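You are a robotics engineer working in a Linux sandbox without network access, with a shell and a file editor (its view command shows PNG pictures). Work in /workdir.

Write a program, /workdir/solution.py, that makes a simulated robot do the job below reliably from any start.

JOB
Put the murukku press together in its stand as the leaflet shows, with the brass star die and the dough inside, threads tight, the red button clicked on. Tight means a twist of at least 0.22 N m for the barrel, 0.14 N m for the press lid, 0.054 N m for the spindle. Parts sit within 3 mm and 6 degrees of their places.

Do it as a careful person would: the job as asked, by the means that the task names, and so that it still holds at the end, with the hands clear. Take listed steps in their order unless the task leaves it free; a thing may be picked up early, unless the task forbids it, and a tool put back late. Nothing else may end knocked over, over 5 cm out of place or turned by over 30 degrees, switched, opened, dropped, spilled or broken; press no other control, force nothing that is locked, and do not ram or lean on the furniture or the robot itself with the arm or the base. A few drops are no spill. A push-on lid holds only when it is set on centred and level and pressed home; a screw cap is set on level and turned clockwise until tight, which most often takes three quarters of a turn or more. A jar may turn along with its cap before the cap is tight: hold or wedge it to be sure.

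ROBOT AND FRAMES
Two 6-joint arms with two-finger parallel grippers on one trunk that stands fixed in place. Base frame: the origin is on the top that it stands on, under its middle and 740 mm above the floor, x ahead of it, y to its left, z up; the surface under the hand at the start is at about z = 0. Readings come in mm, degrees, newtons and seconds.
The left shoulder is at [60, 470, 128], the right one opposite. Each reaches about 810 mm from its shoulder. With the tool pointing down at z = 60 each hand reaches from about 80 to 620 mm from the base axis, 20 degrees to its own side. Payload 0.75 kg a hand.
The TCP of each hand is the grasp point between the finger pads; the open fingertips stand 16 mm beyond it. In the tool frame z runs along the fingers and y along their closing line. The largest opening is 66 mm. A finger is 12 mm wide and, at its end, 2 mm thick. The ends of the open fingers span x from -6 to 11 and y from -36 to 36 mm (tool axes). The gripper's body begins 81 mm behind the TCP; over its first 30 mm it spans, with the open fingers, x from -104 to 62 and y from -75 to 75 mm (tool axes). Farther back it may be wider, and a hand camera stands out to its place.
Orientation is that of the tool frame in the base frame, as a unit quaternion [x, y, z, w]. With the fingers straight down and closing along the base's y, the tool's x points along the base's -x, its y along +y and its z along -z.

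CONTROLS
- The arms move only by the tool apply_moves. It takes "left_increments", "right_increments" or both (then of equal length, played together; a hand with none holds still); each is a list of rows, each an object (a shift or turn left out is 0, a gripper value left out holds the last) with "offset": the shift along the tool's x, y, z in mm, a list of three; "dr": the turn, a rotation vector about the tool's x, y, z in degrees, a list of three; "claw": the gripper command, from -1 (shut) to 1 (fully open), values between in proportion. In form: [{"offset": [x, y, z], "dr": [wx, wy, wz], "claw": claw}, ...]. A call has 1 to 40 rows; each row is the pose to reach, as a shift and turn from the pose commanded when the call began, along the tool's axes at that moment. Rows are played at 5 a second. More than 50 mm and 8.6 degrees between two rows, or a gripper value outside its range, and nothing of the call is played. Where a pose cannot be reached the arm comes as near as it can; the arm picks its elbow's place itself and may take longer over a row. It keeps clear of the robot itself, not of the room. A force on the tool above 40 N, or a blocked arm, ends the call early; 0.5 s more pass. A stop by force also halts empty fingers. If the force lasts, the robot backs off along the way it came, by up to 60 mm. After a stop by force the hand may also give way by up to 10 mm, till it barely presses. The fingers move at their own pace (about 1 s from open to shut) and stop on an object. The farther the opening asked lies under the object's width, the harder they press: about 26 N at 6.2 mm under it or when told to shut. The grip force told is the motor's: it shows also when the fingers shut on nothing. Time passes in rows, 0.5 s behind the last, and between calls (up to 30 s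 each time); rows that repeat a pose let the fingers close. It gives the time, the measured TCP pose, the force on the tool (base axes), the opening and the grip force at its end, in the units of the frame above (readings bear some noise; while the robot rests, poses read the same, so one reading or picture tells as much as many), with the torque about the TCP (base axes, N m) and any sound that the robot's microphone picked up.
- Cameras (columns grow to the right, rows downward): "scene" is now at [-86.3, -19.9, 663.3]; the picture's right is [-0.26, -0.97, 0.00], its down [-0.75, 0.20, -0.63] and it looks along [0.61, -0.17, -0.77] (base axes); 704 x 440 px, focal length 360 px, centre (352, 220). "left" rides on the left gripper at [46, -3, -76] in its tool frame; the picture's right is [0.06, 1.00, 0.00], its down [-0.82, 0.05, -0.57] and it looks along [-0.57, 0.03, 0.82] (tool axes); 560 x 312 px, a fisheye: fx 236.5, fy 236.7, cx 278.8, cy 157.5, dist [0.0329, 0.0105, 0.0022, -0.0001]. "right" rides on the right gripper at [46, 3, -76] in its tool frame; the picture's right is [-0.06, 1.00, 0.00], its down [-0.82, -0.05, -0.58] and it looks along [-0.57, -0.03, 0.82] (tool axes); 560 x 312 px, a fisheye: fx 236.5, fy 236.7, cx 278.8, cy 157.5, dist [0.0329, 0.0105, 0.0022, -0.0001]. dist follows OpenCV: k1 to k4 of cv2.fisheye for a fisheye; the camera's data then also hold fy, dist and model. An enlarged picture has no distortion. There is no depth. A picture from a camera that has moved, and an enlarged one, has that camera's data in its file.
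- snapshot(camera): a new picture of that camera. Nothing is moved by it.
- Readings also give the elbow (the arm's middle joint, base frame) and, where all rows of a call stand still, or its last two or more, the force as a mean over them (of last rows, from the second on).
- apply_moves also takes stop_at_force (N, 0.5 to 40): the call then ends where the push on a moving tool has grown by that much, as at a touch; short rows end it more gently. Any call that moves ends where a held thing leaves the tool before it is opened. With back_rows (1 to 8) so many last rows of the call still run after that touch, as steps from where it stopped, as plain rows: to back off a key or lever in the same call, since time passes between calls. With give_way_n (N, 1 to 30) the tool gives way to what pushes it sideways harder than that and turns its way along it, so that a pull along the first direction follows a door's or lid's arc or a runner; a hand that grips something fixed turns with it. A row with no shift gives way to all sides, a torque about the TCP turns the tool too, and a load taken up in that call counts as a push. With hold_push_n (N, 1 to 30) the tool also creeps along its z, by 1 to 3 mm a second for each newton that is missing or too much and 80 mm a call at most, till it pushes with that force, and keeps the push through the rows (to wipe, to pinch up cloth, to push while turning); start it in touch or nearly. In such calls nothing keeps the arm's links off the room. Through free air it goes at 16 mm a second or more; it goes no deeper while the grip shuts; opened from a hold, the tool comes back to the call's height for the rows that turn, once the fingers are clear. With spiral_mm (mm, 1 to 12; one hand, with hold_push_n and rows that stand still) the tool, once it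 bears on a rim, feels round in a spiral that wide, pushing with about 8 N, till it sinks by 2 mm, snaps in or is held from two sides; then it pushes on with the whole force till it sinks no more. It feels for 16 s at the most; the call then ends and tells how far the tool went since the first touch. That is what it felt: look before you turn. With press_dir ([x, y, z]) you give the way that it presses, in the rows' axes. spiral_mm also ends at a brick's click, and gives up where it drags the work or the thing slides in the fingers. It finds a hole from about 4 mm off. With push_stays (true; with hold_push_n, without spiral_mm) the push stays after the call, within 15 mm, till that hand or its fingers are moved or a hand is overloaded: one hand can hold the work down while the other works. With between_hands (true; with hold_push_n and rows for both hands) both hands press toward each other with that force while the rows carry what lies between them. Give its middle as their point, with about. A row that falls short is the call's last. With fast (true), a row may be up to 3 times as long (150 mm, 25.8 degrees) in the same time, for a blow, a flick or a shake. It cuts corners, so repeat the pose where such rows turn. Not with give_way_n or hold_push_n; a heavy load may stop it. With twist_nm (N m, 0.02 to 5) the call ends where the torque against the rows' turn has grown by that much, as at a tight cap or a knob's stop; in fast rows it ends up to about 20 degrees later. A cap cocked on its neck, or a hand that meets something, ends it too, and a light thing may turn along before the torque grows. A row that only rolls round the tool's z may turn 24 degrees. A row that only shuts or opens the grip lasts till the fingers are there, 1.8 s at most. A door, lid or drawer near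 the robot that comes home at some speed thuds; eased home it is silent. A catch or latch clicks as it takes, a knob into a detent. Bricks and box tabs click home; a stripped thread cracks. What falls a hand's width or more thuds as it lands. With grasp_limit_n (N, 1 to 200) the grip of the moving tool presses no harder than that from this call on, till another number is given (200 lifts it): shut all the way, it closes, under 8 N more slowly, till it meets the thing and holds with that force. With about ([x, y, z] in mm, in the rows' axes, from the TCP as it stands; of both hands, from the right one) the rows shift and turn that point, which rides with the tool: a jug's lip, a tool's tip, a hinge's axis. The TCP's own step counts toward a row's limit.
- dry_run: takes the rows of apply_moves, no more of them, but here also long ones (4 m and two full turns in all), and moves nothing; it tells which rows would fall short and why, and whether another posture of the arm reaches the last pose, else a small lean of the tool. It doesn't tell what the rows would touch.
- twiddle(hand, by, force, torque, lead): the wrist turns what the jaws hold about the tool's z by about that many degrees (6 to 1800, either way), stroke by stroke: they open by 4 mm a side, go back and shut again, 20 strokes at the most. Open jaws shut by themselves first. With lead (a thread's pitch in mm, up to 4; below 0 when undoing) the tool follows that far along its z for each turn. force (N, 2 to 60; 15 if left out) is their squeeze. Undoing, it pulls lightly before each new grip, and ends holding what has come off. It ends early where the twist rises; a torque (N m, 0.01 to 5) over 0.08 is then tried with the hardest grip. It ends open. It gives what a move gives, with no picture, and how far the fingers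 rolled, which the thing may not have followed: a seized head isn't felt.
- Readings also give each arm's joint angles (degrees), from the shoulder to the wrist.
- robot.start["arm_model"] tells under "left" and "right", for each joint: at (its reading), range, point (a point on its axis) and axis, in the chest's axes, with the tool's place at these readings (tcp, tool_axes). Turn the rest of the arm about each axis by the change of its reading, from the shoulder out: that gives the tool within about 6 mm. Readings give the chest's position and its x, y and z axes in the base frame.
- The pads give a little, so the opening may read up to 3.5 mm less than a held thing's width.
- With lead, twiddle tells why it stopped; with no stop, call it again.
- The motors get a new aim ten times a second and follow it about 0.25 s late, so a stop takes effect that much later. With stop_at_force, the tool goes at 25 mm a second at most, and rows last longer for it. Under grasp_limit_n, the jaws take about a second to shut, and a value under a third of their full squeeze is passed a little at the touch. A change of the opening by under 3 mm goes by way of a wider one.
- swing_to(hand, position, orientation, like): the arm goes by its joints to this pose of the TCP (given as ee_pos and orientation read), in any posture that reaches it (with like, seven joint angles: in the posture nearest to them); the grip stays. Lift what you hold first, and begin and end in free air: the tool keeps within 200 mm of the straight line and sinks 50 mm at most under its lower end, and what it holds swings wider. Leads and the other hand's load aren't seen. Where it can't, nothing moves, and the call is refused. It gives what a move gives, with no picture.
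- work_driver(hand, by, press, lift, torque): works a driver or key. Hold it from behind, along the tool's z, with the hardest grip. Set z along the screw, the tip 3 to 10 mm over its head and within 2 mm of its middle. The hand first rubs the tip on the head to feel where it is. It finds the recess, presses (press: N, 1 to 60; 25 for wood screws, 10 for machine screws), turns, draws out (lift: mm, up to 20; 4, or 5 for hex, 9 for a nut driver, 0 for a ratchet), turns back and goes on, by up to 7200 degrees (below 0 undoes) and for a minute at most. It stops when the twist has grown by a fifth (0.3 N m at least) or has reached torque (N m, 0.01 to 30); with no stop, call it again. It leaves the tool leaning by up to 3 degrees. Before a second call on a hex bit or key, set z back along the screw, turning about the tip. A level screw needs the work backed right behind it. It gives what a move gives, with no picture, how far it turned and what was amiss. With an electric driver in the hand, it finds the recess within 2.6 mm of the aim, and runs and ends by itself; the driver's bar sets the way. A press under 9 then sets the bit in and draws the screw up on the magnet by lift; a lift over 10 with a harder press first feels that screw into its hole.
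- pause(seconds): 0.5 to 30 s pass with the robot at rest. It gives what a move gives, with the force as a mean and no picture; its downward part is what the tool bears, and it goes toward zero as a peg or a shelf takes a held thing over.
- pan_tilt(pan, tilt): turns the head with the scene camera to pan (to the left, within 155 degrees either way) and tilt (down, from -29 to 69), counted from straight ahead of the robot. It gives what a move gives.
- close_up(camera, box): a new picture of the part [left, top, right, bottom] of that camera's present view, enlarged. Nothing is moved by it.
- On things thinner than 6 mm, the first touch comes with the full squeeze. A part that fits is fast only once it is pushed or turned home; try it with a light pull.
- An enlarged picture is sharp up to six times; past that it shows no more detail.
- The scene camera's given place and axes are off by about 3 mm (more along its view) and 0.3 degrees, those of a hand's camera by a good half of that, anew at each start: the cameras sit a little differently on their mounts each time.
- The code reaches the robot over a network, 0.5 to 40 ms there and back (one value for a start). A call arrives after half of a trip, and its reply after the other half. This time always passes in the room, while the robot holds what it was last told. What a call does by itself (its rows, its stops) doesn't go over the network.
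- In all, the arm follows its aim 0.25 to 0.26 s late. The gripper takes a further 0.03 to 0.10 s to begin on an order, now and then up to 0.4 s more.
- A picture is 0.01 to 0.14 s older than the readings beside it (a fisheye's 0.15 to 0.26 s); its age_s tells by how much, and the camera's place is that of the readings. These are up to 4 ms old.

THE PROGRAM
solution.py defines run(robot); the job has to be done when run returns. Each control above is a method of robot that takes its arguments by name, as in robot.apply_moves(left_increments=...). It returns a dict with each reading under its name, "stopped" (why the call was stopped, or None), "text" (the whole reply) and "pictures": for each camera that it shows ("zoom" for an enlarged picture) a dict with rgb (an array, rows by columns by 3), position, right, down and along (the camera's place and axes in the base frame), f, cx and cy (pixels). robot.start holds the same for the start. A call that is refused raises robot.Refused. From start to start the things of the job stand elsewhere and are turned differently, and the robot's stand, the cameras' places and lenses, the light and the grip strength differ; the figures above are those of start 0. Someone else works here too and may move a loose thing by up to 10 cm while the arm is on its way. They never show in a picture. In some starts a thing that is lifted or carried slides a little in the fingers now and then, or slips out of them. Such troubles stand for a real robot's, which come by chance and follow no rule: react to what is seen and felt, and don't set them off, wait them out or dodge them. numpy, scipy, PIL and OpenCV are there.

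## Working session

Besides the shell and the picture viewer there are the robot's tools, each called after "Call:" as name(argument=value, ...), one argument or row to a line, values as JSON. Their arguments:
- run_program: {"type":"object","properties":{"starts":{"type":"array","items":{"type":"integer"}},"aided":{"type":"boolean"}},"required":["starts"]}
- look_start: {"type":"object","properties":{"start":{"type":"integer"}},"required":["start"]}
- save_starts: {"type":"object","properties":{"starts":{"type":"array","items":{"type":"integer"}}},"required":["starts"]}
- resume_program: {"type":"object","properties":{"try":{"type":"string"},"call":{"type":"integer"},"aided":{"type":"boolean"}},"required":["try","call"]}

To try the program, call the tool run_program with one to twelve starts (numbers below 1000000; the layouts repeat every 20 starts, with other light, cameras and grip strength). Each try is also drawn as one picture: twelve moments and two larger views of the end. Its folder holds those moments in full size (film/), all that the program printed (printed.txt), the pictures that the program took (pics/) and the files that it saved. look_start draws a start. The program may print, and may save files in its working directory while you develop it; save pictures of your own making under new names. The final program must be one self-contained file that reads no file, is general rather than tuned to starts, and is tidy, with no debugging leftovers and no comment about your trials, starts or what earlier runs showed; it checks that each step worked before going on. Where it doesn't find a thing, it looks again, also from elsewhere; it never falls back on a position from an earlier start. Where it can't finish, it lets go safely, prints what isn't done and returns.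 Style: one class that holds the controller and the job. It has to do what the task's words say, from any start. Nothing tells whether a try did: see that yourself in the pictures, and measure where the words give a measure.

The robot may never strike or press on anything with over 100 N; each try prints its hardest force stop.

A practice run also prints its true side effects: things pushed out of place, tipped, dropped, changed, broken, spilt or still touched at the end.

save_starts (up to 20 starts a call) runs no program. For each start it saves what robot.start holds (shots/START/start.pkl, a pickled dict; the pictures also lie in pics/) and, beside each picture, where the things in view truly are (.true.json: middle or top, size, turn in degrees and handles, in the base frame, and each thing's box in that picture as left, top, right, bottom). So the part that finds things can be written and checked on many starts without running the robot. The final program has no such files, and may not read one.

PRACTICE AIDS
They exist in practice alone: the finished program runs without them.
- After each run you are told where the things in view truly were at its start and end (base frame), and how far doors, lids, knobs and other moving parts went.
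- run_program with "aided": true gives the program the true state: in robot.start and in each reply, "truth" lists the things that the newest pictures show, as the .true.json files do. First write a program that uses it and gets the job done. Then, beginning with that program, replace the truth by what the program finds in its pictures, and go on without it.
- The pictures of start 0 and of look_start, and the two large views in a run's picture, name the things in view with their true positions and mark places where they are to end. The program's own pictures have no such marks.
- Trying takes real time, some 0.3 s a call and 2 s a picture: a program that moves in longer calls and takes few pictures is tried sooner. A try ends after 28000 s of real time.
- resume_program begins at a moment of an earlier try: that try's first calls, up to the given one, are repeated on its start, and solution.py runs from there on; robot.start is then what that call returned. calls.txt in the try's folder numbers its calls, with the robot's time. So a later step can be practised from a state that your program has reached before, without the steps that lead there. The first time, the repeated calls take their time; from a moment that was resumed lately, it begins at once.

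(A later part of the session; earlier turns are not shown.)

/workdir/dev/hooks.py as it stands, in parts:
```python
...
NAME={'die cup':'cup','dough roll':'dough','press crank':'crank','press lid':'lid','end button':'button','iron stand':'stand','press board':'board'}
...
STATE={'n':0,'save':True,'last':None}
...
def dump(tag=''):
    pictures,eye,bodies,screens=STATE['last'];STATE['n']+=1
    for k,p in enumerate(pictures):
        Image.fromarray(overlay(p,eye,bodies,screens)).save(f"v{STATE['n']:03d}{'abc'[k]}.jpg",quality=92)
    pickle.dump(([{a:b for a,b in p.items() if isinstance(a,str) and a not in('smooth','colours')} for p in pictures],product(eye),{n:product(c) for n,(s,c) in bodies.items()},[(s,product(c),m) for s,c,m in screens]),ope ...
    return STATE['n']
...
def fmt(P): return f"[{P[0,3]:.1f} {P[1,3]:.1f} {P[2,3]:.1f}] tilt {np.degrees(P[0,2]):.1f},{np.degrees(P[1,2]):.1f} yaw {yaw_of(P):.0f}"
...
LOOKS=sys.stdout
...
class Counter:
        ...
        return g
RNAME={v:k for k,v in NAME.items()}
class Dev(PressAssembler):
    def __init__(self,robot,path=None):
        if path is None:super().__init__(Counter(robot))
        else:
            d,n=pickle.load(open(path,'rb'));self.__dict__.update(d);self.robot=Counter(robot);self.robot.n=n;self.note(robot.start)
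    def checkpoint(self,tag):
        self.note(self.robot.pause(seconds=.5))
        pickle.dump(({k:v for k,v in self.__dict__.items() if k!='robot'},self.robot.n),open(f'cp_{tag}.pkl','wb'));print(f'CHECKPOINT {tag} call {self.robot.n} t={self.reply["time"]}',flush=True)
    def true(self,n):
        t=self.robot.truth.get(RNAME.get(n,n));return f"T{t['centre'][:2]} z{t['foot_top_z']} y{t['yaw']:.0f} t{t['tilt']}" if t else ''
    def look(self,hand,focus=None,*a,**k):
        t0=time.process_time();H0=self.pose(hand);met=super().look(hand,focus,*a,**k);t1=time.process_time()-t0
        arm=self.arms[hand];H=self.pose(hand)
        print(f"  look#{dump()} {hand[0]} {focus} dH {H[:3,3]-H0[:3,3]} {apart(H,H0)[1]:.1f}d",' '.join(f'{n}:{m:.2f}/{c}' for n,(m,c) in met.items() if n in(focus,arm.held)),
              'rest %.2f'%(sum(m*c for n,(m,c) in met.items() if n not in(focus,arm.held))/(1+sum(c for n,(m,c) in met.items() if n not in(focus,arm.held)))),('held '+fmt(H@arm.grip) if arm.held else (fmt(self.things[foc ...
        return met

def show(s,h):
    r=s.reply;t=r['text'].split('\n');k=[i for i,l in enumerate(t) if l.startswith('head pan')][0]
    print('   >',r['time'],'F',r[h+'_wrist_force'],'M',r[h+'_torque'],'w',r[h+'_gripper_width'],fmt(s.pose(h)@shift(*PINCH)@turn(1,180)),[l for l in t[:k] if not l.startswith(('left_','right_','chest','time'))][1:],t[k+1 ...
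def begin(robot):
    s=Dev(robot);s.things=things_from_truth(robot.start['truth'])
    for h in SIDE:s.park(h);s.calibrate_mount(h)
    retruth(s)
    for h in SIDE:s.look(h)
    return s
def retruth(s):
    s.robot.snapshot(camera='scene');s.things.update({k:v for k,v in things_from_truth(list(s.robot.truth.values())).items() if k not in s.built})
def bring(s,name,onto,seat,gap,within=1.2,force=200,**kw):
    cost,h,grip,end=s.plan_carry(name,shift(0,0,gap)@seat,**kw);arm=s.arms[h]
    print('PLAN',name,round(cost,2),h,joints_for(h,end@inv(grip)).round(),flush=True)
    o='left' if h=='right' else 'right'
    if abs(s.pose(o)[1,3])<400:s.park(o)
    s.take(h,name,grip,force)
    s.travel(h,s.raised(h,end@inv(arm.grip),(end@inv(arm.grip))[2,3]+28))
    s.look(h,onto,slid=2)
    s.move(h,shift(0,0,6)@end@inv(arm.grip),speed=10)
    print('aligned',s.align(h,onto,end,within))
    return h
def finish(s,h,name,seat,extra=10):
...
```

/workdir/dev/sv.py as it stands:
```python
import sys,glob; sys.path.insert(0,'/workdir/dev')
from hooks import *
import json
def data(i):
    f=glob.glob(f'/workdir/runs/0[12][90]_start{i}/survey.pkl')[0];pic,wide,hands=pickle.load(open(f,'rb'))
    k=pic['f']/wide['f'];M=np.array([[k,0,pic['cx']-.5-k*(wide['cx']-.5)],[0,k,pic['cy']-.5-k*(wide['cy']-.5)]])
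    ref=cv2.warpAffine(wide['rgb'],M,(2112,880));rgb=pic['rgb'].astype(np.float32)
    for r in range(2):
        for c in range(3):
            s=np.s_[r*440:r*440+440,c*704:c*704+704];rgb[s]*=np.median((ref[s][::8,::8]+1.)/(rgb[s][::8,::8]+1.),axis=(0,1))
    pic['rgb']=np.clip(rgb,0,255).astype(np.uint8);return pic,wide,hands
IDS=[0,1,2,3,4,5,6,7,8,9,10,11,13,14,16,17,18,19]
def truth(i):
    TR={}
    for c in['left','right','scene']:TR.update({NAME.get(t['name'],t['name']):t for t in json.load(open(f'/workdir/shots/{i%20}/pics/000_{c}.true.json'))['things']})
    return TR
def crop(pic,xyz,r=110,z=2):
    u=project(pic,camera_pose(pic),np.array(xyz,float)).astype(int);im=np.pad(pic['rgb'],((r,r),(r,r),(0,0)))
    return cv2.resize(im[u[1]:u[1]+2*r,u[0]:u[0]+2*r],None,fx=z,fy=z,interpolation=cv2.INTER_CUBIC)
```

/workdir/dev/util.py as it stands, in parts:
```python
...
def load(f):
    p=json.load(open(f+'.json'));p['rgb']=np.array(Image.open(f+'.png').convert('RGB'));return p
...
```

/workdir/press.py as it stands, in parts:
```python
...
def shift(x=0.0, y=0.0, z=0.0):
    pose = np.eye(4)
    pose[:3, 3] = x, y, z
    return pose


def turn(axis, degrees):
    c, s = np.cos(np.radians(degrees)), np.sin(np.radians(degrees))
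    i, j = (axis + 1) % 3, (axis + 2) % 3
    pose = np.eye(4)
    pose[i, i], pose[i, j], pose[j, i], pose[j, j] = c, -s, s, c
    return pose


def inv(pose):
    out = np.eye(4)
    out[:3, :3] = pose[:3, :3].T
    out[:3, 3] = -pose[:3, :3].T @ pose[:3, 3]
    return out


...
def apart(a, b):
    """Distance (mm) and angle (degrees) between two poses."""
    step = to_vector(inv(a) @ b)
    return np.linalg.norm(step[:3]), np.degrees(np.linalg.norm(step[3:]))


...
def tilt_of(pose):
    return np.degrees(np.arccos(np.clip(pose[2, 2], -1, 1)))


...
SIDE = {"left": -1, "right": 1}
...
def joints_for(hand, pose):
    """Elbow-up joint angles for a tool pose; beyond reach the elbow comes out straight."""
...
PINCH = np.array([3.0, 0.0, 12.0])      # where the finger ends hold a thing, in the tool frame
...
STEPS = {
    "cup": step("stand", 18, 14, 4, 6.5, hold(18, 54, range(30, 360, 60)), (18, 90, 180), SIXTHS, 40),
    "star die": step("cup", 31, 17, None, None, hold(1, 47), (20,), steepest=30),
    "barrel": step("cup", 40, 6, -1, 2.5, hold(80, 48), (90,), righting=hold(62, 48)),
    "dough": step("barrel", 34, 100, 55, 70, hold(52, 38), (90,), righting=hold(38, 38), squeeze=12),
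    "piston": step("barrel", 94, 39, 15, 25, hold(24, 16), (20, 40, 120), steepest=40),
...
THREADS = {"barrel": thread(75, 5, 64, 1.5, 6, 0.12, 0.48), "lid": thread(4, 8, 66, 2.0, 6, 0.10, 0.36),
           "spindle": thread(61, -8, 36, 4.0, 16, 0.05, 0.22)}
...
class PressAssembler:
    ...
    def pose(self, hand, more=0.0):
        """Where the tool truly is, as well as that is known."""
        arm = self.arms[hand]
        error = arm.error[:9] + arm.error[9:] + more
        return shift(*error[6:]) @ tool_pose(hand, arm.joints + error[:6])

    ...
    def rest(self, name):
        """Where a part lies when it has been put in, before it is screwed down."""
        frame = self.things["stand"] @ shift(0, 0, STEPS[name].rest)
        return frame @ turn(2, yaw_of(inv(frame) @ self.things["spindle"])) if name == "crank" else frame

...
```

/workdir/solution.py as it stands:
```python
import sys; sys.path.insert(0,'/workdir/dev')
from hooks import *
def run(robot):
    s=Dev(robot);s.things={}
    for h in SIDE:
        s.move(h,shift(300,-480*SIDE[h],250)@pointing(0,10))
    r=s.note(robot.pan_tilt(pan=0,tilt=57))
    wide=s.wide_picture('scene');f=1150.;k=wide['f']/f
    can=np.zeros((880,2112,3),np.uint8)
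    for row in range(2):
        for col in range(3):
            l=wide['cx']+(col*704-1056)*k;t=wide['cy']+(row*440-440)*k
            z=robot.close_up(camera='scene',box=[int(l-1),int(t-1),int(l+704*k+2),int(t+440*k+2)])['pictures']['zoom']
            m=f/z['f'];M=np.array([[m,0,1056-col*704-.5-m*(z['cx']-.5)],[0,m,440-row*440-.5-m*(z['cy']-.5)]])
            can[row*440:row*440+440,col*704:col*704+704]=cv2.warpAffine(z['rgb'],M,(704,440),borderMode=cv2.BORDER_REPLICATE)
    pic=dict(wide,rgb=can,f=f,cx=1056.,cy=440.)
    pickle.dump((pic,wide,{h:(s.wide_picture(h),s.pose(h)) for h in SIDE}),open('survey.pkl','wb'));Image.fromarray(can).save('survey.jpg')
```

```bash
cd /workdir; cp dev/hooks.py dev/hooks_old.py
python3 - <<'E'
s=open('dev/hooks.py').read()
head=s[:s.index('RNAME={')]
new='''RNAME={v:k for k,v in NAME.items()}
import traceback
class Dev(PressAssembler):
    """logs what the job does"""
    def __init__(self,robot):
        super().__init__(Counter(robot));self.t0=time.process_time()
    def true(self,n):
        t=self.robot.truth.get(RNAME.get(n,n));return f"T{t['centre'][:2]} z{t['foot_top_z']} y{t['yaw']:.0f} t{t['tilt']}" if t else ''
    def say(self,*a):print(f"c{self.robot.n} t{self.reply['time']:.0f} v{STATE['n']}",*a,flush=True)
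    def extra(self):
        t=self.reply['text'].split('\\n');k=[i for i,l in enumerate(t) if l.startswith('head pan')]
        k=k[0] if k else len(t)
        return ' '.join([l[:70] for l in t[:k] if not l.startswith(('left_','right_','chest','time'))][1:]+[l[:70] for l in t[k+1:]])
    def brief(self,h,tag,*names):
        r=self.reply;arm=self.arms[h]
        self.say(tag,f"F{r[h+'_wrist_force']} Mz{r[h+'_torque'][2]} w{r[h+'_gripper_width']}",fmt(self.pose(h)@arm.grip) if arm.held else fmt(self.pose(h)@shift(*PINCH)@turn(1,180)),self.extra(),*[n+':'+self.true(n) for n in names])
    def look(self,hand,focus=None,*a,**k):
        H0=self.pose(hand);arm=self.arms[hand];held=arm.held
        try:return super().look(hand,focus,*a,**k)
        finally:
            H=self.pose(hand);met=getattr(self,'met',{});rest=[(m,c) for n,(m,c) in met.items() if n not in(focus,held)]
            print(f"v{dump()} c{self.robot.n} {hand[0]} {focus} dH {H[:3,3]-H0[:3,3]} {apart(H,H0)[1]:.1f}d",' '.join(f'{n}:{m:.2f}/{c}' for n,(m,c) in met.items() if n in(focus,held)),
              'rest %.2f'%(sum(m*c for m,c in rest)/(1+sum(c for m,c in rest))),('held '+fmt(H@arm.grip) if held else (fmt(self.things[focus]) if focus in self.things else '')),self.true(held or focus),file=LOOKS,flush=True)
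    def overview(self):
        p=super().overview();STATE['n']+=1;Image.fromarray(p['rgb']).save(f"v{STATE['n']:03d}s.jpg",quality=90);pickle.dump(p,open(f"v{STATE['n']:03d}s.pkl",'wb'));return p
    def survey(self,*a,**k):
        super().survey(*a,**k);self.say('survey',f'cpu {time.process_time()-self.t0:.0f}','stand',fmt(self.things['stand']),self.true('stand'),*[f"| {n} {fmt(self.things[n]) if tilt_of(self.things[n])>1 else self.things[n][:3,3].round()}" if n in self.things else f'| {n} NONE' for n in STEPS if n not in self.built])
    def plan_bringing(self,name,*a,**k):
        plan,direct=super().plan_bringing(name,*a,**k)
        self.say('PLAN',name,'direct' if direct else 'RELAY',f'{plan.cost:.2f}',plan.hand,joints_for(plan.hand,plan.place@inv(plan.grip)).round(),'pitch',round(180-tilt_of(plan.grip)));return plan,direct
    def take(self,name,plan):
        super().take(name,plan);self.brief(plan.hand,'took',name)
    def held_miss(self,hand,*a,**k):
        r=super().held_miss(hand,*a,**k);print('    miss %.1f %.1f'%r[:2],file=LOOKS);return r
    def feed(self,hand,*a,**k):
        try:super().feed(hand,*a,**k)
        finally:self.brief(hand,'fed',self.arms[hand].held)
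    def bear(self,hand,force):
        super().bear(hand,force)
        if self.arms[hand].held in('crank','button','spindle'):self.brief(hand,f'  bear {force}')
    def stroke(self,hand,name):
        r=super().stroke(hand,name);self.brief(hand,f'  stroke {self.turned[name]:.0f} {r}',name);return r
    def check(self,hand,name,*a,**k):
        self.miss=None
        try:super().check(hand,name,*a,**k)
        finally:self.say('CHECK',name,self.miss,self.true(name))
    def fit(self,name):
        try:super().fit(name)
        except Exception as e:
            self.say('TROUBLE',repr(e)[:200],[f'{f.name}:{f.lineno}' for f in traceback.extract_tb(e.__traceback__) if 'press' in f.filename]);raise
    def recover(self):
        self.say('recover',[(a.held,a.opening) for a in self.arms.values()]);super().recover()
    def run(self):
        try:super().run()
        except BaseException:traceback.print_exc(file=sys.stdout);raise
        finally:self.say('END cpu %.0f'%(time.process_time()-self.t0))
'''
open('dev/hooks.py','w').write(head+new)
E
cat > dev/t_plan.py <<'E'
from sv import *
class Off(PressAssembler):
    def __init__(s,things):
        s.things=things;s.built=['stand'];s.arms={h:SimpleNamespace(error=np.zeros(18),held=None) for h in SIDE}
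if __name__=='__main__':
  for i in [int(a) for a in sys.argv[1:]] or IDS:
    t0=time.process_time();s=Off(pickle.load(open(f'/workdir/tmp/things{i}.pkl','rb')));out=f'{i}'
    for n in STEPS:
        if n not in s.things:out+=f' |{n} NONE';s.things[n]=s.rest(n);s.built.append(n);continue
        for k in range(3):
            try:plan,direct=s.plan_bringing(n)
            except Trouble as e:out+=f' |{n[:3]} FAIL';break
            out+=f' |{n[:3]} {plan.hand[0]}{plan.cost:.1f} p{180-tilt_of(plan.grip):.0f}'+('' if direct else ' RELAY')
            if direct:break
            s.things[n]=plan.place
        s.things[n]=s.rest(n)@shift(0,0,-THREADS[n].travel if n in THREADS else 0);s.built.append(n)
    print(out,f'{time.process_time()-t0:.0f}s',flush=True)
E
cd dev && timeout 550 python3 t_plan.py
```

```text
(no output)
```

```bash
cd /workdir; cat dev/log.txt
```

```text
0 |cup l3.8 p10 |sta l3.0 p10 |bar l1.9 p10 |dou r2.0 p30 |pis l3.0 p10 |lid r3.7 p20 |spi r2.1 p30 |cra r6.5 p50 RELAY |cra l2.8 p20 |but l2.2 p20 13s
1 |cup l3.9 p10 |sta l2.9 p10 |bar l1.9 p10 |dou l1.2 p10 |pis l2.9 p20 |lid l3.4 p20 |spi r3.8 p40 |cra r1.2 p10 RELAY |cra l1.8 p20 |but r4.6 p40 18s
2 |cup l3.7 p10 |sta l2.9 p10 |bar l1.9 p10 |dou r3.9 p40 |pis l2.7 p10 |lid l3.4 p20 |spi r3.7 p40 |cra r6.4 p50 |but r5.3 p40 6s
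3 |cup l3.9 p20 |sta l3.0 p0 |bar l1.9 p10 |dou r2.9 p40 |pis l2.5 p10 |lid r5.2 p30 |spi r3.8 p40 |cra l2.3 p30 |but r5.1 p40 7s
4 |cup l3.7 p10 |sta l2.9 p10 |bar l1.9 p10 |dou l1.2 p10 |pis l2.5 p10 |lid r5.2 p30 |spi r3.7 p40 |cra r1.2 p10 RELAY |cra l1.8 p20 |button NONE 18s
5 |cup l3.8 p10 |sta l2.9 p10 |bar l1.9 p10 |dou l1.4 p20 |pis r4.4 p30 |lid l4.1 p30 |spi r3.7 p40 |cra r6.6 p50 |but l1.8 p20 6s
6 |cup l3.8 p10 |sta l2.9 p10 |bar l1.9 p10 |dou r1.9 p30 |pis l2.8 p10 |lid l3.3 p10 |spi r2.1 p30 |cra r4.8 p40 |but l2.2 p30 8s
7 |cup l3.8 p10 |sta l2.9 p10 |bar l1.9 p10 |dou l1.2 p10 |pis r5.0 p30 |lid l3.2 p10 |spi r3.8 p40 |cra r1.2 p10 RELAY |cra l2.3 p20 |but l1.8 p20 19s
8 |cup l3.8 p10 |sta l2.9 p10 |bar l1.9 p10 |dou r2.1 p30 |pis r3.4 p20 |lid r3.9 p20 |spi r2.2 p30 |cra r4.0 p40 |but l2.2 p30 7s
9 |cup l3.7 p10 |sta l2.9 p10 |bar l1.9 p10 |dou r3.5 p40 |pis l2.9 p20 |lid l4.2 p30 |spi r3.9 p40 |cra r6.1 p50 |but l1.8 p20 7s
10 |cup l3.8 p10 |sta l2.9 p10 |bar l1.9 p10 |dou l1.2 p10 |pis r5.0 p30 |lid l4.1 p30 |spindle NONE |cra r6.5 p50 |but l1.8 p20 6s
11 |cup l3.8 p10 |sta l2.9 p10 |bar l6.3 p50 |dou l1.2 p10 |pis r4.4 p30 |lid l3.4 p20 |spi r3.7 p40 |cra r1.2 p10 RELAY |cra l1.8 p20 |but l3.1 p20 18s
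13 |cup r3.8 p10 |sta l2.9 p10 |bar l1.9 p10 |dou r1.3 p20 |pis r3.3 p20 |lid l3.1 p10 |spi r2.2 p30 |cra r1.2 p10 RELAY |cra l2.0 p20 |but r3.1 p30 18s
14 |cup l3.7 p10 |sta l2.9 p10 |bar l2.1 p20 |dou r1.4 p20 |pis r3.5 p20 |lid r3.4 p20 |spi r1.7 p20 |cra r2.9 p30 |but r2.8 p30 4s
16 |cup l3.8 p10 |sta l2.9 p10 |bar l1.9 p10 |dou r1.5 p20 |pis r2.8 p20 |lid FAIL |spi r2.2 p30 |cra r3.7 p30 |but r2.2 p30 5s
17 |cup l3.8 p10 |sta l2.9 p10 |bar l1.9 p10 |dou l1.5 p20 |pis l2.9 p20 |lid r4.6 p30 |spi r3.8 p40 |cra r1.2 p10 RELAY |cra l2.4 p20 |but r5.4 p40 16s
18 |cup l3.7 p10 |sta l2.9 p10 |bar l1.9 p10 |dou l1.2 p10 |pis r4.9 p30 |lid FAIL |spi r3.8 p40 |cra r1.2 p10 RELAY |cra l2.2 p20 |but l2.2 p20 17s
19 |cup l3.8 p10 |sta l2.9 p10 |bar l1.9 p10 |dou l2.1 p30 |pis l3.7 p30 |lid r4.6 p30 |spi r3.8 p40 |cra r6.5 p50 |but l1.8 p20 6s
```

```bash
cd /workdir; cat > dev/sol_dev.py <<'E'
import sys; sys.path.insert(0,'/workdir/dev')
from hooks import *
def run(robot):
    Dev(robot).run()
E
cp dev/sol_dev.py solution.py
```

```text
(no output)
```

Call:
run_program(
  starts=[17,5,13],
  aided=true,
)

```text
start 17: the program ran to its end; ended at 1359 s after 835 calls; force stops 0; side effects: none; picture: runs/021_start17/film.png
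truly, at the start (base frame, mm): die cup middle [202.0, -59.0, 24.0], turned 104.0 degrees; star die middle [425.0, 330.0, 26.0], turned -90.0 degrees; dough roll middle [349.0, -97.0, 42.0], turned -143.0 degrees; piston middle [263.0, -134.0, 28.0], turned -130.0 degrees; press crank middle [449.0, -338.0, 36.0], turned -20.0 degrees; barrel middle [258.0, 150.0, 60.0], turned 33.0 degrees; press lid middle [500.0, -97.0, 26.0], turned 131.0 degrees; spindle middle [415.0, -170.0, 59.0], turned -90.0 degrees; end button middle [306.0, -295.0, 20.0], turned 104.0 degrees; sev die middle [425.0, 410.0, 26.0], turned -90.0 degrees; ribbon die middle [425.0, 250.0, 26.0], turned -90.0 degrees; leaflet middle [628.0, 280.0, 145.0], turned -90.0 degrees; iron stand middle [395.0, 80.0, 26.0], turned -90.0 degrees; press board middle [460.0, 80.0, 19.0], turned -90.0 degrees
truly, at the end (base frame, mm): die cup middle [405.0, 59.0, 52.0], turned 128.0 degrees; press crank middle [449.0, -338.0, 36.0], turned -20.0 degrees; barrel middle [405.0, 59.0, 103.0], turned 7.0 degrees; press lid middle [405.0, 59.0, 155.0], turned 107.0 degrees; spindle middle [405.0, 59.0, 216.0], turned -153.0 degrees; end button middle [306.0, -295.0, 20.0], turned 104.0 degrees; sev die middle [425.0, 410.0, 26.0], turned -90.0 degrees; ribbon die middle [425.0, 250.0, 26.0], turned -90.0 degrees; leaflet middle [628.0, 280.0, 145.0], turned -90.0 degrees

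start 5: the program ran to its end; ended at 181 s after 115 calls; force stops 0; side effects: none; picture: runs/021_start5/film.png
truly, at the start (base frame, mm): die cup middle [204.0, 14.0, 24.0], turned -179.0 degrees; star die middle [425.0, 330.0, 26.0], turned -90.0 degrees; dough roll middle [222.0, -140.0, 42.0], turned 58.0 degrees; piston middle [472.0, -348.0, 28.0], turned 84.0 degrees; press crank middle [513.0, -133.0, 36.0], turned 71.0 degrees; barrel middle [321.0, 400.0, 60.0], turned 14.0 degrees; press lid middle [525.0, 11.0, 26.0], turned -50.0 degrees; spindle middle [415.0, -170.0, 59.0], turned -90.0 degrees; end button middle [294.0, 14.0, 20.0], turned 63.0 degrees; iron stand middle [395.0, 80.0, 26.0], turned -90.0 degrees; press board middle [460.0, 80.0, 19.0], turned -90.0 degrees; ribbon die middle [425.0, 250.0, 26.0], turned -90.0 degrees; leaflet middle [628.0, 280.0, 145.0], turned -90.0 degrees; sev die middle [425.0, 410.0, 26.0], turned -90.0 degrees
truly, at the end (base frame, mm): die cup middle [394.0, 80.0, 42.0], turned -150.0 degrees; star die middle [394.0, 81.0, 45.0], turned -122.0 degrees; dough roll middle [222.0, -140.0, 42.0], turned 58.0 degrees; piston middle [472.0, -348.0, 28.0], turned 84.0 degrees; press crank middle [513.0, -133.0, 36.0], turned 71.0 degrees; barrel middle [321.0, 400.0, 60.0], turned 14.0 degrees; press lid middle [525.0, 11.0, 26.0], turned -50.0 degrees; spindle middle [415.0, -170.0, 59.0], turned -90.0 degrees; end button middle [294.0, 14.0, 20.0], turned 63.0 degrees; sev die middle [425.0, 410.0, 26.0], turned -90.0 degrees; ribbon die middle [425.0, 250.0, 26.0], turned -90.0 degrees; leaflet middle [628.0, 280.0, 145.0], turned -90.0 degrees

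start 13: the program ran to its end; ended at 512 s after 319 calls; force stops 0; side effects: none; picture: runs/021_start13/film.png
truly, at the start (base frame, mm): die cup middle [165.0, -134.0, 24.0], turned 77.0 degrees; star die middle [375.0, 280.0, 26.0], turned -90.0 degrees; dough roll middle [448.0, -276.0, 42.0], turned 8.0 degrees; piston middle [134.0, -236.0, 24.0], turned 7.0 degrees; press crank middle [262.0, -358.0, 36.0], turned -149.0 degrees; barrel middle [259.0, 228.0, 60.0], turned -117.0 degrees; press lid middle [151.0, 63.0, 26.0], turned 106.0 degrees; spindle middle [365.0, -220.0, 59.0], turned -90.0 degrees; end button middle [352.0, -308.0, 20.0], turned 99.0 degrees; iron stand middle [345.0, 30.0, 26.0], turned -90.0 degrees; press board middle [410.0, 30.0, 19.0], turned -90.0 degrees; ribbon die middle [375.0, 200.0, 26.0], turned -90.0 degrees; leaflet middle [578.0, 230.0, 145.0], turned -90.0 degrees; sev die middle [375.0, 360.0, 26.0], turned -90.0 degrees
truly, at the end (base frame, mm): die cup middle [323.0, -2.0, 50.0], turned 56.0 degrees; star die middle [323.0, -4.0, 52.0], turned -140.0 degrees; dough roll middle [448.0, -276.0, 42.0], turned 8.0 degrees; piston middle [134.0, -236.0, 24.0], turned 7.0 degrees; press crank middle [262.0, -358.0, 36.0], turned -149.0 degrees; barrel middle [272.0, -44.0, 58.0], turned 65.0 degrees; press lid middle [151.0, 63.0, 26.0], turned 106.0 degrees; spindle middle [365.0, -220.0, 59.0], turned -90.0 degrees; end button middle [352.0, -308.0, 20.0], turned 99.0 degrees; sev die middle [375.0, 360.0, 26.0], turned -90.0 degrees; ribbon die middle [375.0, 200.0, 26.0], turned -90.0 degrees; leaflet middle [578.0, 230.0, 145.0], turned -90.0 degrees
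```

```bash
cd /workdir; for s in 17 5 13; do echo "== $s"; cut -c1-260 runs/021_start$s/log.txt; done
```

```text
== 17
c12 t10 v1 survey cpu 13 stand [395.6 80.8 12.1] tilt -0.0,-0.0 yaw 30 T[395.0, 80.0] z[12.0, 40.0] y-90 t0 | cup [202. -58.  12.] | star die [425. 331.  24.] | barrel [259. 152.  12.] | dough [351. -97.  10.] | piston [ 264. -134.   12.] | lid [501. -97.  12.
c14 t10 v3 PLAN cup direct 3.81 left [ 48.  28.  79.   2.  62. -12.] pitch 10
c31 t49 v10 took F[0.1, 0.4, -6.2] Mz-0.07 w53.4 [200.1 -54.6 40.5] tilt 0.4,-0.4 yaw 44  cup:T[201.0, -56.0] z[40.0, 65.0] y104 t1
c77 t95 v22 fed F[0.7, 0.5, 1.9] Mz0.09 w53.4 [396.3 79.5 36.5] tilt -0.4,-0.0 yaw 90  cup:T[395.0, 79.0] z[37.0, 63.0] y148 t1
c81 t98 v23 CHECK cup (array([ 0.4, -0.9, -1. ]), np.float64(0.0616513199876379)) T[395.0, 80.0] z[30.0, 54.0] y149 t0
c81 t98 v23 PLAN star die direct 2.91 left [ 48.  29.  79.   4.  63. -24.] pitch 10
c90 t114 v26 took F[0.4, 0.0, -5.8] Mz-0.04 w45.2 [423.7 331.3 55.6] tilt 0.6,-0.3 yaw -0  star die:T[422.0, 330.0] z[57.0, 61.0] y-91 t1
c104 t130 v29 CHECK star die (array([ 0.1, -0.3, -1.4]), np.float64(3.1470456105751303)) T[394.0, 81.0] z[43.0, 46.0] y-140 t0
c104 t130 v29 PLAN barrel direct 1.90 left [49. 25. 70.  0. 75. -1.] pitch 10
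c113 t146 v32 took F[-0.1, -0.4, -6.9] Mz-0.02 w47.5 [255.0 155.9 42.9] tilt 0.6,-1.1 yaw 3  barrel:T[255.0, 153.0] z[42.0, 138.0] y34 t0
c142 t175 v40 fed F[-0.9, 1.6, -3.3] Mz0.09 w47.5 [396.0 81.1 51.2] tilt 0.1,-0.1 yaw 10  barrel:T[396.0, 79.0] z[52.0, 148.0] y39 t0
c146 t179 v41 CHECK barrel (array([ 0. ,  0.2, -0.6]), np.float64(0.5999956855787538)) T[395.0, 80.0] z[52.0, 147.0] y39 t0
c161 t205 v45   stroke 290 False F[-2.5, 1.6, 0.1] Mz0.13 w47.8 [399.4 81.0 120.7] tilt 0.5,0.3 yaw 172  barrel:T[395.0, 80.0] z[50.0, 146.0] y109 t1
c171 t226 v47   stroke 579 False F[-4.4, 4.8, -0.3] Mz0.15 w46.9 [399.1 81.0 117.4] tilt 0.5,0.1 yaw 173  barrel:T[395.0, 80.0] z[49.0, 144.0] y-179 t0
c176 t243 v48   stroke 868 False F[0.6, -1.6, 0.3] Mz0.13 w47.0 [400.1 80.7 116.2] tilt 0.2,-0.0 yaw 173  barrel:T[396.0, 80.0] z[47.0, 143.0] y-108 t1
c191 t269 v50   stroke 1094 True F[-0.1, -1.7, 0.9] Mz0.61 w46.8 [397.3 84.8 117.7] tilt -0.4,0.0 yaw -124  barrel:T[395.0, 80.0] z[46.0, 142.0] y26 t1
c196 t273 v51 CHECK barrel (array([-0.5,  0.5,  1.4]), np.float64(0.7998780659984553)) T[395.0, 80.0] z[46.0, 141.0] y26 t0
c196 t273 v51 PLAN dough direct 1.61 left [49. 17. 73.  0. 70. -1.] pitch 20
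c213 t293 v58 took F[-8.2, 15.3, -3.9] Mz-0.01 w36.8 [350.2 -95.4 43.9] tilt 0.2,-0.1 yaw -1  dough:T[349.0, -95.0] z[45.0, 105.0] y-143 t1
c244 t337 v64 fed F[4.8, -2.9, -1.6] Mz0.0 w23.0 [379.6 92.5 105.3] tilt -0.1,-0.8 yaw 10 stopped in row 7 (left hand): the held thing left the tool; the comman dough:T[316.0, 161.0] z[4.0, 58.0] y119 t90
c244 t337 v64 TROUBLE Trouble('the left arm was stopped in row 7 (left hand): the held thing left the tool; the commanded pose is now the measured one') ['fit:1465', 'put_in:1333', 'feed:1275', 'move:712', 'play:738']
the left arm was stopped in row 7 (left hand): the held thing left the tool; the commanded pose is now the measured one
c244 t337 v64 recover [('dough', 23.0), (None, 66.3)]
c256 t350 v65 survey cpu 96 stand [395.6 80.8 12.1] tilt -0.0,-0.0 yaw 30 T[395.0, 80.0] z[12.0, 40.0] y-90 t0 | dough [348.1 178.9 23.8] tilt -50.4,-27.3 yaw -61 | piston [ 264. -134.   12.] | lid [501. -97.  12.] | spindle [ 416. -170.   12.] | crank [ 420. 
c256 t350 v65 PLAN dough direct 4.99 left [ 44.   2. 105.  28.  26. -35.] pitch 50
c269 t377 v70 took F[0.4, 0.9, -5.5] Mz-0.04 w37.0 [343.1 180.8 59.8] tilt -50.6,-26.8 yaw -63  dough:T[315.0, 165.0] z[36.0, 90.0] y119 t90
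c387 t507 v104 fed F[0.8, -0.5, 2.5] Mz-0.08 w36.7 [371.0 79.0 95.1] tilt 10.8,2.1 yaw 46  dough:T[392.0, 79.0] z[102.0, 164.0] y-118 t2
c387 t507 v104 TROUBLE Trouble('the dough does not go into the barrel') ['fit:1465', 'put_in:1333', 'feed:1281']
the dough does not go into the barrel
c387 t507 v104 recover [('dough', 36.7), (None, 66.3)]
c399 t524 v107 PLAN dough direct 1.22 left [49. 25. 58.  0. 86. -1.] pitch 10
c414 t546 v113 took F[-0.4, -0.1, -4.8] Mz0.1 w36.8 [237.1 41.9 43.3] tilt 0.7,-0.5 yaw 1  dough:T[237.0, 41.0] z[44.0, 105.0] y-166 t1
c431 t566 v118 fed F[8.4, -10.3, 1.7] Mz-0.04 w36.8 [398.7 79.1 100.5] tilt -1.1,0.6 yaw 10  dough:T[396.0, 80.0] z[102.0, 162.0] y-155 t0
c434 t570 v118 PLAN piston direct 2.96 left [49. 17. 78.  0. 65. -1.] pitch 20
c451 t590 v125 took F[0.4, 0.3, -5.4] Mz-0.01 w14.9 [259.3 -128.4 37.2] tilt 0.4,-1.3 yaw 0  piston:T[259.0, -129.0] z[35.0, 69.0] y-131 t2
c462 t605 v128 fed F[1.0, -0.5, 3.4] Mz-0.08 w14.9 [396.3 79.6 125.7] tilt -0.7,-0.2 yaw 20  piston:T[395.0, 80.0] z[126.0, 158.0] y-111 t0
c467 t610 v129 CHECK piston (array([ 0.6, -1.3, -0.4]), np.float64(0.5387884925148125)) T[395.0, 80.0] z[106.0, 138.0] y-112 t0
c467 t610 v129 PLAN lid direct 5.03 right [58. 42. 41.  1. 68. -2.] pitch 30
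c485 t640 v136 took F[0.1, -1.0, -6.1] Mz0.11 w20.0 [494.2 -103.8 32.6] tilt 1.7,1.2 yaw 6  lid:T[495.0, -98.0] z[31.0, 60.0] y127 t1
c521 t677 v144 fed F[-1.2, -3.1, 2.4] Mz-0.01 w20.0 [395.4 80.4 135.5] tilt -0.2,0.1 yaw 10  lid:T[395.0, 80.0] z[137.0, 165.0] y129 t0
c526 t682 v145 CHECK lid (array([-0.3, -0.1, -0.1]), np.float64(0.029692826432156965)) T[395.0, 80.0] z[137.0, 165.0] y129 t0
c540 t722 v149   stroke 289 False F[0.2, 1.3, 0.3] Mz0.12 w55.7 [402.5 79.5 135.9] tilt -0.1,-0.1 yaw 173  lid:T[395.0, 79.0] z[135.0, 164.0] y-160 t1
c549 t741 v151   stroke 579 False F[4.8, -6.1, 0.0] Mz0.11 w55.3 [397.8 80.8 134.7] tilt -0.1,0.0 yaw 172  lid:T[394.0, 81.0] z[134.0, 163.0] y-90 t1
c566 t769 v155   stroke 866 False F[-4.2, 4.1, -0.9] Mz0.11 w55.1 [398.2 80.9 131.7] tilt 0.3,-0.3 yaw 173  lid:T[395.0, 80.0] z[132.0, 160.0] y-17 t0
c581 t794 v157   stroke 1084 True F[-1.7, 0.7, -0.2] Mz0.38 w56.1 [396.7 86.1 132.9] tilt -0.3,-0.1 yaw -116  lid:T[395.0, 82.0] z[131.0, 160.0] y126 t1
c586 t798 v158 CHECK lid (array([0. , 0.5, 1.3]), np.float64(0.24825050245279684)) T[395.0, 80.0] z[131.0, 159.0] y126 t0
c586 t798 v158 PLAN spindle direct 3.72 right [58. 33. 48.  1. 59. -2.] pitch 40
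c602 t826 v164 took F[-0.8, 1.2, -5.9] Mz0.03 w20.6 [416.9 -169.7 47.1] tilt -0.5,-1.0 yaw 11  spindle:T[416.0, -170.0] z[47.0, 141.0] y-90 t1
c628 t855 v168   bear 2 F[-2.4, -0.6, 6.4] Mz0.08 w20.6 [397.9 82.4 160.0] tilt -0.4,-0.7 yaw 10 
c629 t855 v169 fed F[-2.4, -0.6, 6.4] Mz0.08 w20.6 [396.9 81.5 159.7] tilt 0.1,-0.1 yaw 10  spindle:T[396.0, 80.0] z[159.0, 253.0] y-105 t1
c631 t858 v169   bear 2 F[-3.1, -8.1, 2.7] Mz0.12 w20.6 [397.2 80.2 158.7] tilt 0.0,0.1 yaw -1 
c634 t862 v170   bear 2 F[-2.0, -5.4, 4.2] Mz-0.04 w20.6 [397.1 79.2 157.7] tilt -0.5,0.4 yaw -12 
c637 t866 v171   bear 2 F[-0.8, -1.9, 4.9] Mz-0.01 w20.6 [391.1 71.6 159.3] tilt -1.4,-1.3 yaw -22 
c640 t869 v172   bear 2 F[1.5, 4.9, 11.5] Mz0.04 w21.7 [386.4 51.6 160.6] tilt -2.6,-2.5 yaw -32 
c643 t872 v174   bear -3 F[3.9, 12.0, -4.7] Mz0.08 w21.2 [387.4 66.1 164.6] tilt -4.0,-11.0 yaw -28 
c645 t874 v175   bear 0 F[2.5, 9.0, -1.4] Mz-0.01 w21.2 [387.9 62.2 164.1] tilt -4.0,-9.1 yaw -28 
c646 t875 v175   bear 0 F[2.0, 9.0, -2.5] Mz-0.04 w21.2 [388.0 62.2 164.0] tilt -4.0,-9.1 yaw -28 
c650 t877 v176 CHECK spindle None T[395.0, 80.0] z[159.0, 253.0] y-131 t0
c650 t877 v176 TROUBLE Trouble('the spindle is not where it was') ['fit:1467', 'check:1452', 'look:994']
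the spindle is not where it was
c650 t877 v176 recover [(None, 66.1), (None, 36.7)]
c662 t892 v177 survey cpu 219 stand [395.6 80.8 12.1] tilt -0.0,-0.0 yaw 30 T[395.0, 80.0] z[12.0, 40.0] y-90 t0 | spindle NONE | crank [ 420. -328.   12.] | button [ 306. -295.   12.]
c671 t934 v181 PLAN spindle direct 5.91 left [ 49.   0. 102.   2.  28.  -2.] pitch 50
c675 t951 v182 TROUBLE Trouble('the spindle is not where it was') ['fit:1465', 'put_in:1322', 'take:1230', 'look:994']
the spindle is not where it was
c675 t951 v182 recover [(None, 43.8), (None, 65.8)]
c686 t963 v183 survey cpu 245 stand [395.6 80.8 12.1] tilt -0.0,-0.0 yaw 30 T[395.0, 80.0] z[12.0, 40.0] y-90 t0 | spindle NONE | crank [ 420. -328.   12.] | button [ 306. -295.   12.]
c695 t1014 v187 PLAN spindle direct 5.99 left [ 49.   0. 102.   2.  28.  -2.] pitch 50
c699 t1032 v188 TROUBLE Trouble('the spindle is not where it was') ['fit:1465', 'put_in:1322', 'take:1230', 'look:994']
the spindle is not where it was
c699 t1032 v188 recover [(None, 44.0), (None, 65.8)]
c710 t1043 v189 survey cpu 282 stand [395.6 80.8 12.1] tilt -0.0,-0.0 yaw 30 T[395.0, 80.0] z[12.0, 40.0] y-90 t0 | spindle NONE | crank [ 420. -328.   12.] | button [ 306. -295.   12.]
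c719 t1096 v193 PLAN spindle direct 5.48 left [49.  4. 92.  1. 44. -2.] pitch 40
c724 t1116 v194 TROUBLE Trouble('the spindle is not where it was') ['fit:1465', 'put_in:1322', 'take:1230', 'look:994']
the spindle is not where it was
c724 t1116 v194 recover [(None, 44.1), (None, 65.8)]
c736 t1132 v195 survey cpu 311 stand [395.6 80.8 12.1] tilt -0.0,-0.0 yaw 30 T[395.0, 80.0] z[12.0, 40.0] y-90 t0 | spindle NONE | crank [ 420. -328.   12.] | button [ 306. -295.   12.]
c749 t1190 v201 PLAN spindle direct 1.63 left [49. 27. 51.  0. 93. -1.] pitch 10
c760 t1219 v204 took F[-10.5, 14.3, -16.9] Mz-0.09 w20.7 [391.8 85.0 181.7] tilt 1.9,-2.4 yaw 30  spindle:T[393.0, 82.0] z[183.0, 277.0] y-130 t0
c786 t1244 v208   bear 2 F[1.0, -0.6, 22.3] Mz-0.04 w9.1 [393.8 83.0 127.7] tilt 2.3,-2.8 yaw 30 
c807 t1271 v211 fed F[4.7, -6.2, -11.8] Mz-0.04 w7.1 [390.2 88.9 125.4] tilt 2.5,-2.9 yaw 30 stops so far: 1 stopped in row 3 (left hand): the arm was blocked; the commanded pose  spindle:T[401.0, 65.0] z[170.0, 265.0] y-153 t3
c807 t1271 v211 TROUBLE Trouble('the left arm was stopped in row 3 (left hand): the arm was blocked; the commanded pose is now the measured one') ['fit:1465', 'put_in:1333', 'feed:1274', 'aim:1264', 'settle:760', 'move:712', 'play:738']
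the left arm was stopped in row 3 (left hand): the arm was blocked; the commanded pose is now the measured one
c807 t1271 v211 recover [('spindle', 7.1), (None, 65.8)]
c819 t1284 v212 survey cpu 358 stand [395.6 80.8 12.1] tilt -0.0,-0.0 yaw 30 T[395.0, 80.0] z[12.0, 40.0] y-90 t0 | spindle NONE | crank [ 420. -328.   12.] | button [ 306. -295.   12.]
c828 t1333 v216 PLAN spindle RELAY 8.26 left [ 55.  50.  51.  48.  30. -57.] pitch 60
c832 t1349 v217 TROUBLE Trouble('the spindle is not where it was') ['fit:1465', 'put_in:1322', 'take:1230', 'look:994']
the spindle is not where it was
c832 t1349 v217 recover [(None, 43.6), (None, 65.8)]
Not done: spindle, crank, button
c835 t1358 v217 END cpu 374
== 5
c12 t18 v1 survey cpu 28 stand [396.2 76.9 12.0] tilt -0.0,-0.0 yaw 30 T[395.0, 80.0] z[12.0, 40.0] y-90 t0 | cup [205.  11.  12.] | star die [426. 327.  24.] | barrel [323. 398.  11.] | dough [ 224. -144.    9.] | piston [ 474. -354.   11.] | lid [527.   7.  
c14 t18 v3 PLAN cup direct 3.76 left [ 49.  29.  78.   2.  63. -12.] pitch 10
c29 t68 v9 took F[-1.3, -0.1, -5.5] Mz-0.06 w53.7 [202.5 15.2 42.1] tilt -0.0,-0.6 yaw 1  cup:T[203.0, 17.0] z[41.0, 66.0] y-179 t1
c39 t80 v13 fed F[0.6, -0.6, 0.8] Mz0.02 w53.7 [396.6 75.7 35.4] tilt -0.1,0.3 yaw 30  cup:T[395.0, 80.0] z[36.0, 61.0] y-150 t1
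c43 t83 v14 CHECK cup (array([-0.3, -0.8, -1.6]), np.float64(0.16202007526343667)) T[394.0, 80.0] z[30.0, 54.0] y-150 t0
c43 t83 v14 PLAN star die direct 2.91 left [ 49.  29.  78.   2.  63. -12.] pitch 10
c56 t100 v19 took F[-0.2, -0.1, -5.0] Mz-0.08 w45.0 [425.1 328.2 56.2] tilt 0.4,-0.5 yaw 0  star die:T[422.0, 331.0] z[57.0, 61.0] y-90 t1
c85 t127 v25 CHECK star die (array([-0.3,  0.4,  0.1]), np.float64(6.26921059406191)) T[394.0, 81.0] z[43.0, 46.0] y-122 t0
c85 t127 v25 TROUBLE Trouble('the star die does not sit right') ['fit:1467', 'check:1457']
the star die does not sit right
c85 t127 v25 recover [(None, 60.2), (None, 65.9)]
c87 t132 v25 PLAN star die direct 5.12 left [ 50.  37.  65.  -0.  78. -11.] pitch 0
c103 t150 v32 TROUBLE Trouble('the fingers missed the star die') ['fit:1465', 'put_in:1322', 'take:1242']
the fingers missed the star die
c103 t150 v32 recover [(None, 61.9), (None, 65.9)]
c105 t152 v32 TROUBLE Trouble('there is no way to grip the star die') ['fit:1465', 'put_in:1321', 'plan_bringing:1200']
there is no way to grip the star die
c105 t152 v32 recover [(None, 66.1), (None, 65.9)]
c107 t157 v32 TROUBLE Trouble('there is no way to grip the star die') ['fit:1465', 'put_in:1321', 'plan_bringing:1200']
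there is no way to grip the star die
c107 t157 v32 recover [(None, 66.1), (None, 65.9)]
c109 t161 v32 TROUBLE Trouble('there is no way to grip the star die') ['fit:1465', 'put_in:1321', 'plan_bringing:1200']
there is no way to grip the star die
c109 t161 v32 recover [(None, 66.1), (None, 65.9)]
c111 t166 v32 TROUBLE Trouble('there is no way to grip the star die') ['fit:1465', 'put_in:1321', 'plan_bringing:1200']
there is no way to grip the star die
c111 t166 v32 recover [(None, 66.1), (None, 65.9)]
Not done: star die, barrel, dough, piston, lid, spindle, crank, button
c115 t181 v32 END cpu 77
== 13
c13 t16 v1 survey cpu 27 stand [344.9 28.1 12.0] tilt -0.0,-0.0 yaw 30 T[345.0, 30.0] z[12.0, 40.0] y-90 t0 | cup [ 164. -136.   12.] | star die [374. 278.  24.] | barrel [259. 227.  11.] | dough [ 450. -280.    9.] | piston [145.0 -240.4 8.0] tilt -36.4,-0.0 
c15 t16 v3 PLAN cup direct 3.80 right [60. 41. 57. -0. 72.  0.] pitch 10
c30 t64 v9 took F[0.3, -0.3, -6.2] Mz-0.05 w53.6 [163.2 -139.1 46.0] tilt -0.0,0.5 yaw 17  cup:T[165.0, -137.0] z[44.0, 68.0] y77 t0
c87 t121 v26 fed F[2.0, 1.8, 1.7] Mz0.05 w53.6 [345.5 28.8 34.6] tilt -0.3,0.0 yaw 30  cup:T[345.0, 30.0] z[35.0, 60.0] y89 t1
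c91 t125 v27 CHECK cup (array([ 0.3,  0.7, -2.4]), np.float64(0.13758136401216492)) T[345.0, 30.0] z[30.0, 54.0] y89 t0
c91 t125 v27 PLAN star die direct 2.91 left [57. 31. 76.  1. 63. -3.] pitch 10
c105 t151 v32 took F[-0.5, -0.3, -4.3] Mz-0.02 w38.9 [375.2 277.7 54.1] tilt -0.2,0.3 yaw -0  star die:T[374.0, 282.0] z[24.0, 27.0] y-86 t0
c106 t152 v32 TROUBLE Trouble('the left arm was stopped in row 3 (left hand): the held thing left the tool; the commanded pose is now the measured one') ['fit:1465', 'put_in:1329', 'bring:1250', 'travel:1121', 'move:712', 'play:738']
the left arm was stopped in row 3 (left hand): the held thing left the tool; the commanded pose is now the measured one
c106 t152 v32 recover [('star die', 0.0), (None, 66.2)]
c117 t160 v33 survey cpu 81 stand [344.9 28.1 12.0] tilt -0.0,-0.0 yaw 30 T[345.0, 30.0] z[12.0, 40.0] y-90 t0 | star die [374. 280.  24.] | barrel [259. 227.  11.] | dough [ 450. -280.    9.] | piston [145.0 -240.5 8.0] tilt -36.3,-0.2 yaw -82 | lid [151.  61
c117 t160 v33 PLAN star die direct 2.91 left [57. 31. 76.  1. 63. -3.] pitch 10
c126 t188 v36 took F[0.3, -0.2, -5.0] Mz0.02 w43.5 [372.5 278.8 56.6] tilt -0.6,-0.1 yaw -0  star die:T[372.0, 282.0] z[58.0, 62.0] y-87 t0
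c140 t204 v39 CHECK star die (array([ 0.3, -1.1, -1.2]), np.float64(2.7579880875521146)) T[344.0, 29.0] z[43.0, 46.0] y-106 t0
c140 t204 v39 PLAN barrel direct 1.90 left [57. 28. 66.  1. 76. -3.] pitch 10
c143 t211 v40 TROUBLE Trouble('the barrel is not where it was') ['fit:1465', 'put_in:1322', 'take:1230', 'look:994']
the barrel is not where it was
c143 t211 v40 recover [(None, 65.8), (None, 66.2)]
c154 t220 v41 survey cpu 110 stand [344.9 28.1 12.0] tilt -0.0,-0.0 yaw 30 T[345.0, 30.0] z[12.0, 40.0] y-90 t0 | barrel [220. 267.  11.] | dough [ 450. -280.    9.] | piston [145.7 -241.5 5.7] tilt -35.9,2.2 yaw -97 | lid [151.  61.  11.] | spindle [ 366. -22
c154 t220 v41 PLAN barrel direct 1.90 left [57. 28. 66.  1. 76. -3.] pitch 10
c171 t257 v48 took F[1.2, 0.6, -7.6] Mz-0.08 w46.6 [217.8 267.7 45.6] tilt 0.4,-0.9 yaw -0  barrel:T[218.0, 270.0] z[43.0, 138.0] y-117 t1
c199 t286 v56 fed F[5.3, -6.7, 7.7] Mz-0.1 w47.0 [344.7 28.9 52.3] tilt 0.2,-0.6 yaw 0  barrel:T[344.0, 30.0] z[52.0, 148.0] y-116 t1
c204 t291 v57 CHECK barrel (array([-0. , -0.1, -3.1]), np.float64(1.0114042428080297)) T[345.0, 30.0] z[52.0, 147.0] y-116 t0
c204 t291 v57 TROUBLE Trouble('the barrel does not sit right') ['fit:1467', 'check:1457']
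the barrel does not sit right
c204 t291 v57 recover [(None, 61.9), (None, 66.2)]
c206 t295 v57 PLAN barrel direct 1.90 left [57. 28. 66.  1. 76. -3.] pitch 10
c215 t306 v60 took F[-5.4, 8.5, -8.2] Mz0.03 w46.6 [342.2 34.0 78.7] tilt 1.1,-2.8 yaw 0  barrel:T[343.0, 32.0] z[78.0, 173.0] y-116 t0
c260 t343 v70 fed F[-1.4, 3.7, 29.1] Mz0.15 w47.0 [345.0 28.7 54.3] tilt 0.1,0.1 yaw -0  barrel:T[348.0, 26.0] z[62.0, 157.0] y-119 t0
c264 t346 v71 CHECK barrel None T[340.0, 38.0] z[51.0, 158.0] y-119 t13
c264 t346 v71 TROUBLE Trouble('the barrel is not where it was') ['fit:1467', 'check:1452', 'look:994']
the barrel is not where it was
c264 t346 v71 recover [(None, 62.1), (None, 66.2)]
c275 t359 v72 survey cpu 161 stand [344.9 28.1 12.0] tilt -0.0,-0.0 yaw 30 T[345.0, 29.0] z[12.0, 40.0] y-90 t0 | barrel NONE | dough [ 450. -280.    9.] | piston [144.4 -240.2 7.7] tilt -35.1,-0.0 yaw -81 | lid [151.  61.  11.] | spindle [ 366. -223.   12.] |
c279 t384 v74 PLAN barrel RELAY 7.71 left [  59.   48.   57.   46.   96. -114.] pitch 50
c283 t402 v75 TROUBLE Trouble('the barrel is not where it was') ['fit:1465', 'put_in:1322', 'take:1230', 'look:994']
the barrel is not where it was
c283 t402 v75 recover [(None, 65.6), (None, 66.2)]
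c295 t419 v76 survey cpu 192 stand [344.9 28.1 12.0] tilt -0.0,-0.0 yaw 30 T[345.0, 29.0] z[12.0, 40.0] y-90 t0 | barrel [233.1 -72.1 50.6] tilt 48.4,30.4 yaw 121 | dough [ 450. -280.    9.] | piston [144.5 -240.6 7.4] tilt -35.1,0.2 yaw -82 | lid [151.  61.  
c295 t419 v76 PLAN barrel direct 4.67 left [ 56.  10. 101.   5.  29.  -7.] pitch 40
c299 t450 v77 TROUBLE Trouble('the barrel is not where it was') ['fit:1465', 'put_in:1322', 'take:1230', 'look:994']
the barrel is not where it was
c299 t450 v77 recover [(None, 65.6), (None, 66.2)]
c311 t465 v78 survey cpu 216 stand [344.9 28.1 12.0] tilt -0.0,-0.0 yaw 30 T[345.0, 29.0] z[12.0, 40.0] y-90 t0 | barrel [233.0 -72.1 51.0] tilt 48.3,30.5 yaw 121 | dough [ 450. -280.    9.] | piston [144.5 -240.6 7.4] tilt -35.1,0.2 yaw -82 | lid [151.  61.  
c311 t465 v78 PLAN barrel direct 4.67 left [ 56.  10. 101.   5.  29.  -7.] pitch 40
c315 t498 v79 TROUBLE Trouble('the barrel is not where it was') ['fit:1465', 'put_in:1322', 'take:1230', 'look:994']
the barrel is not where it was
c315 t498 v79 recover [(None, 65.6), (None, 66.2)]
Not done: barrel, dough, piston, lid, spindle, crank, button
c319 t512 v79 END cpu 219
```

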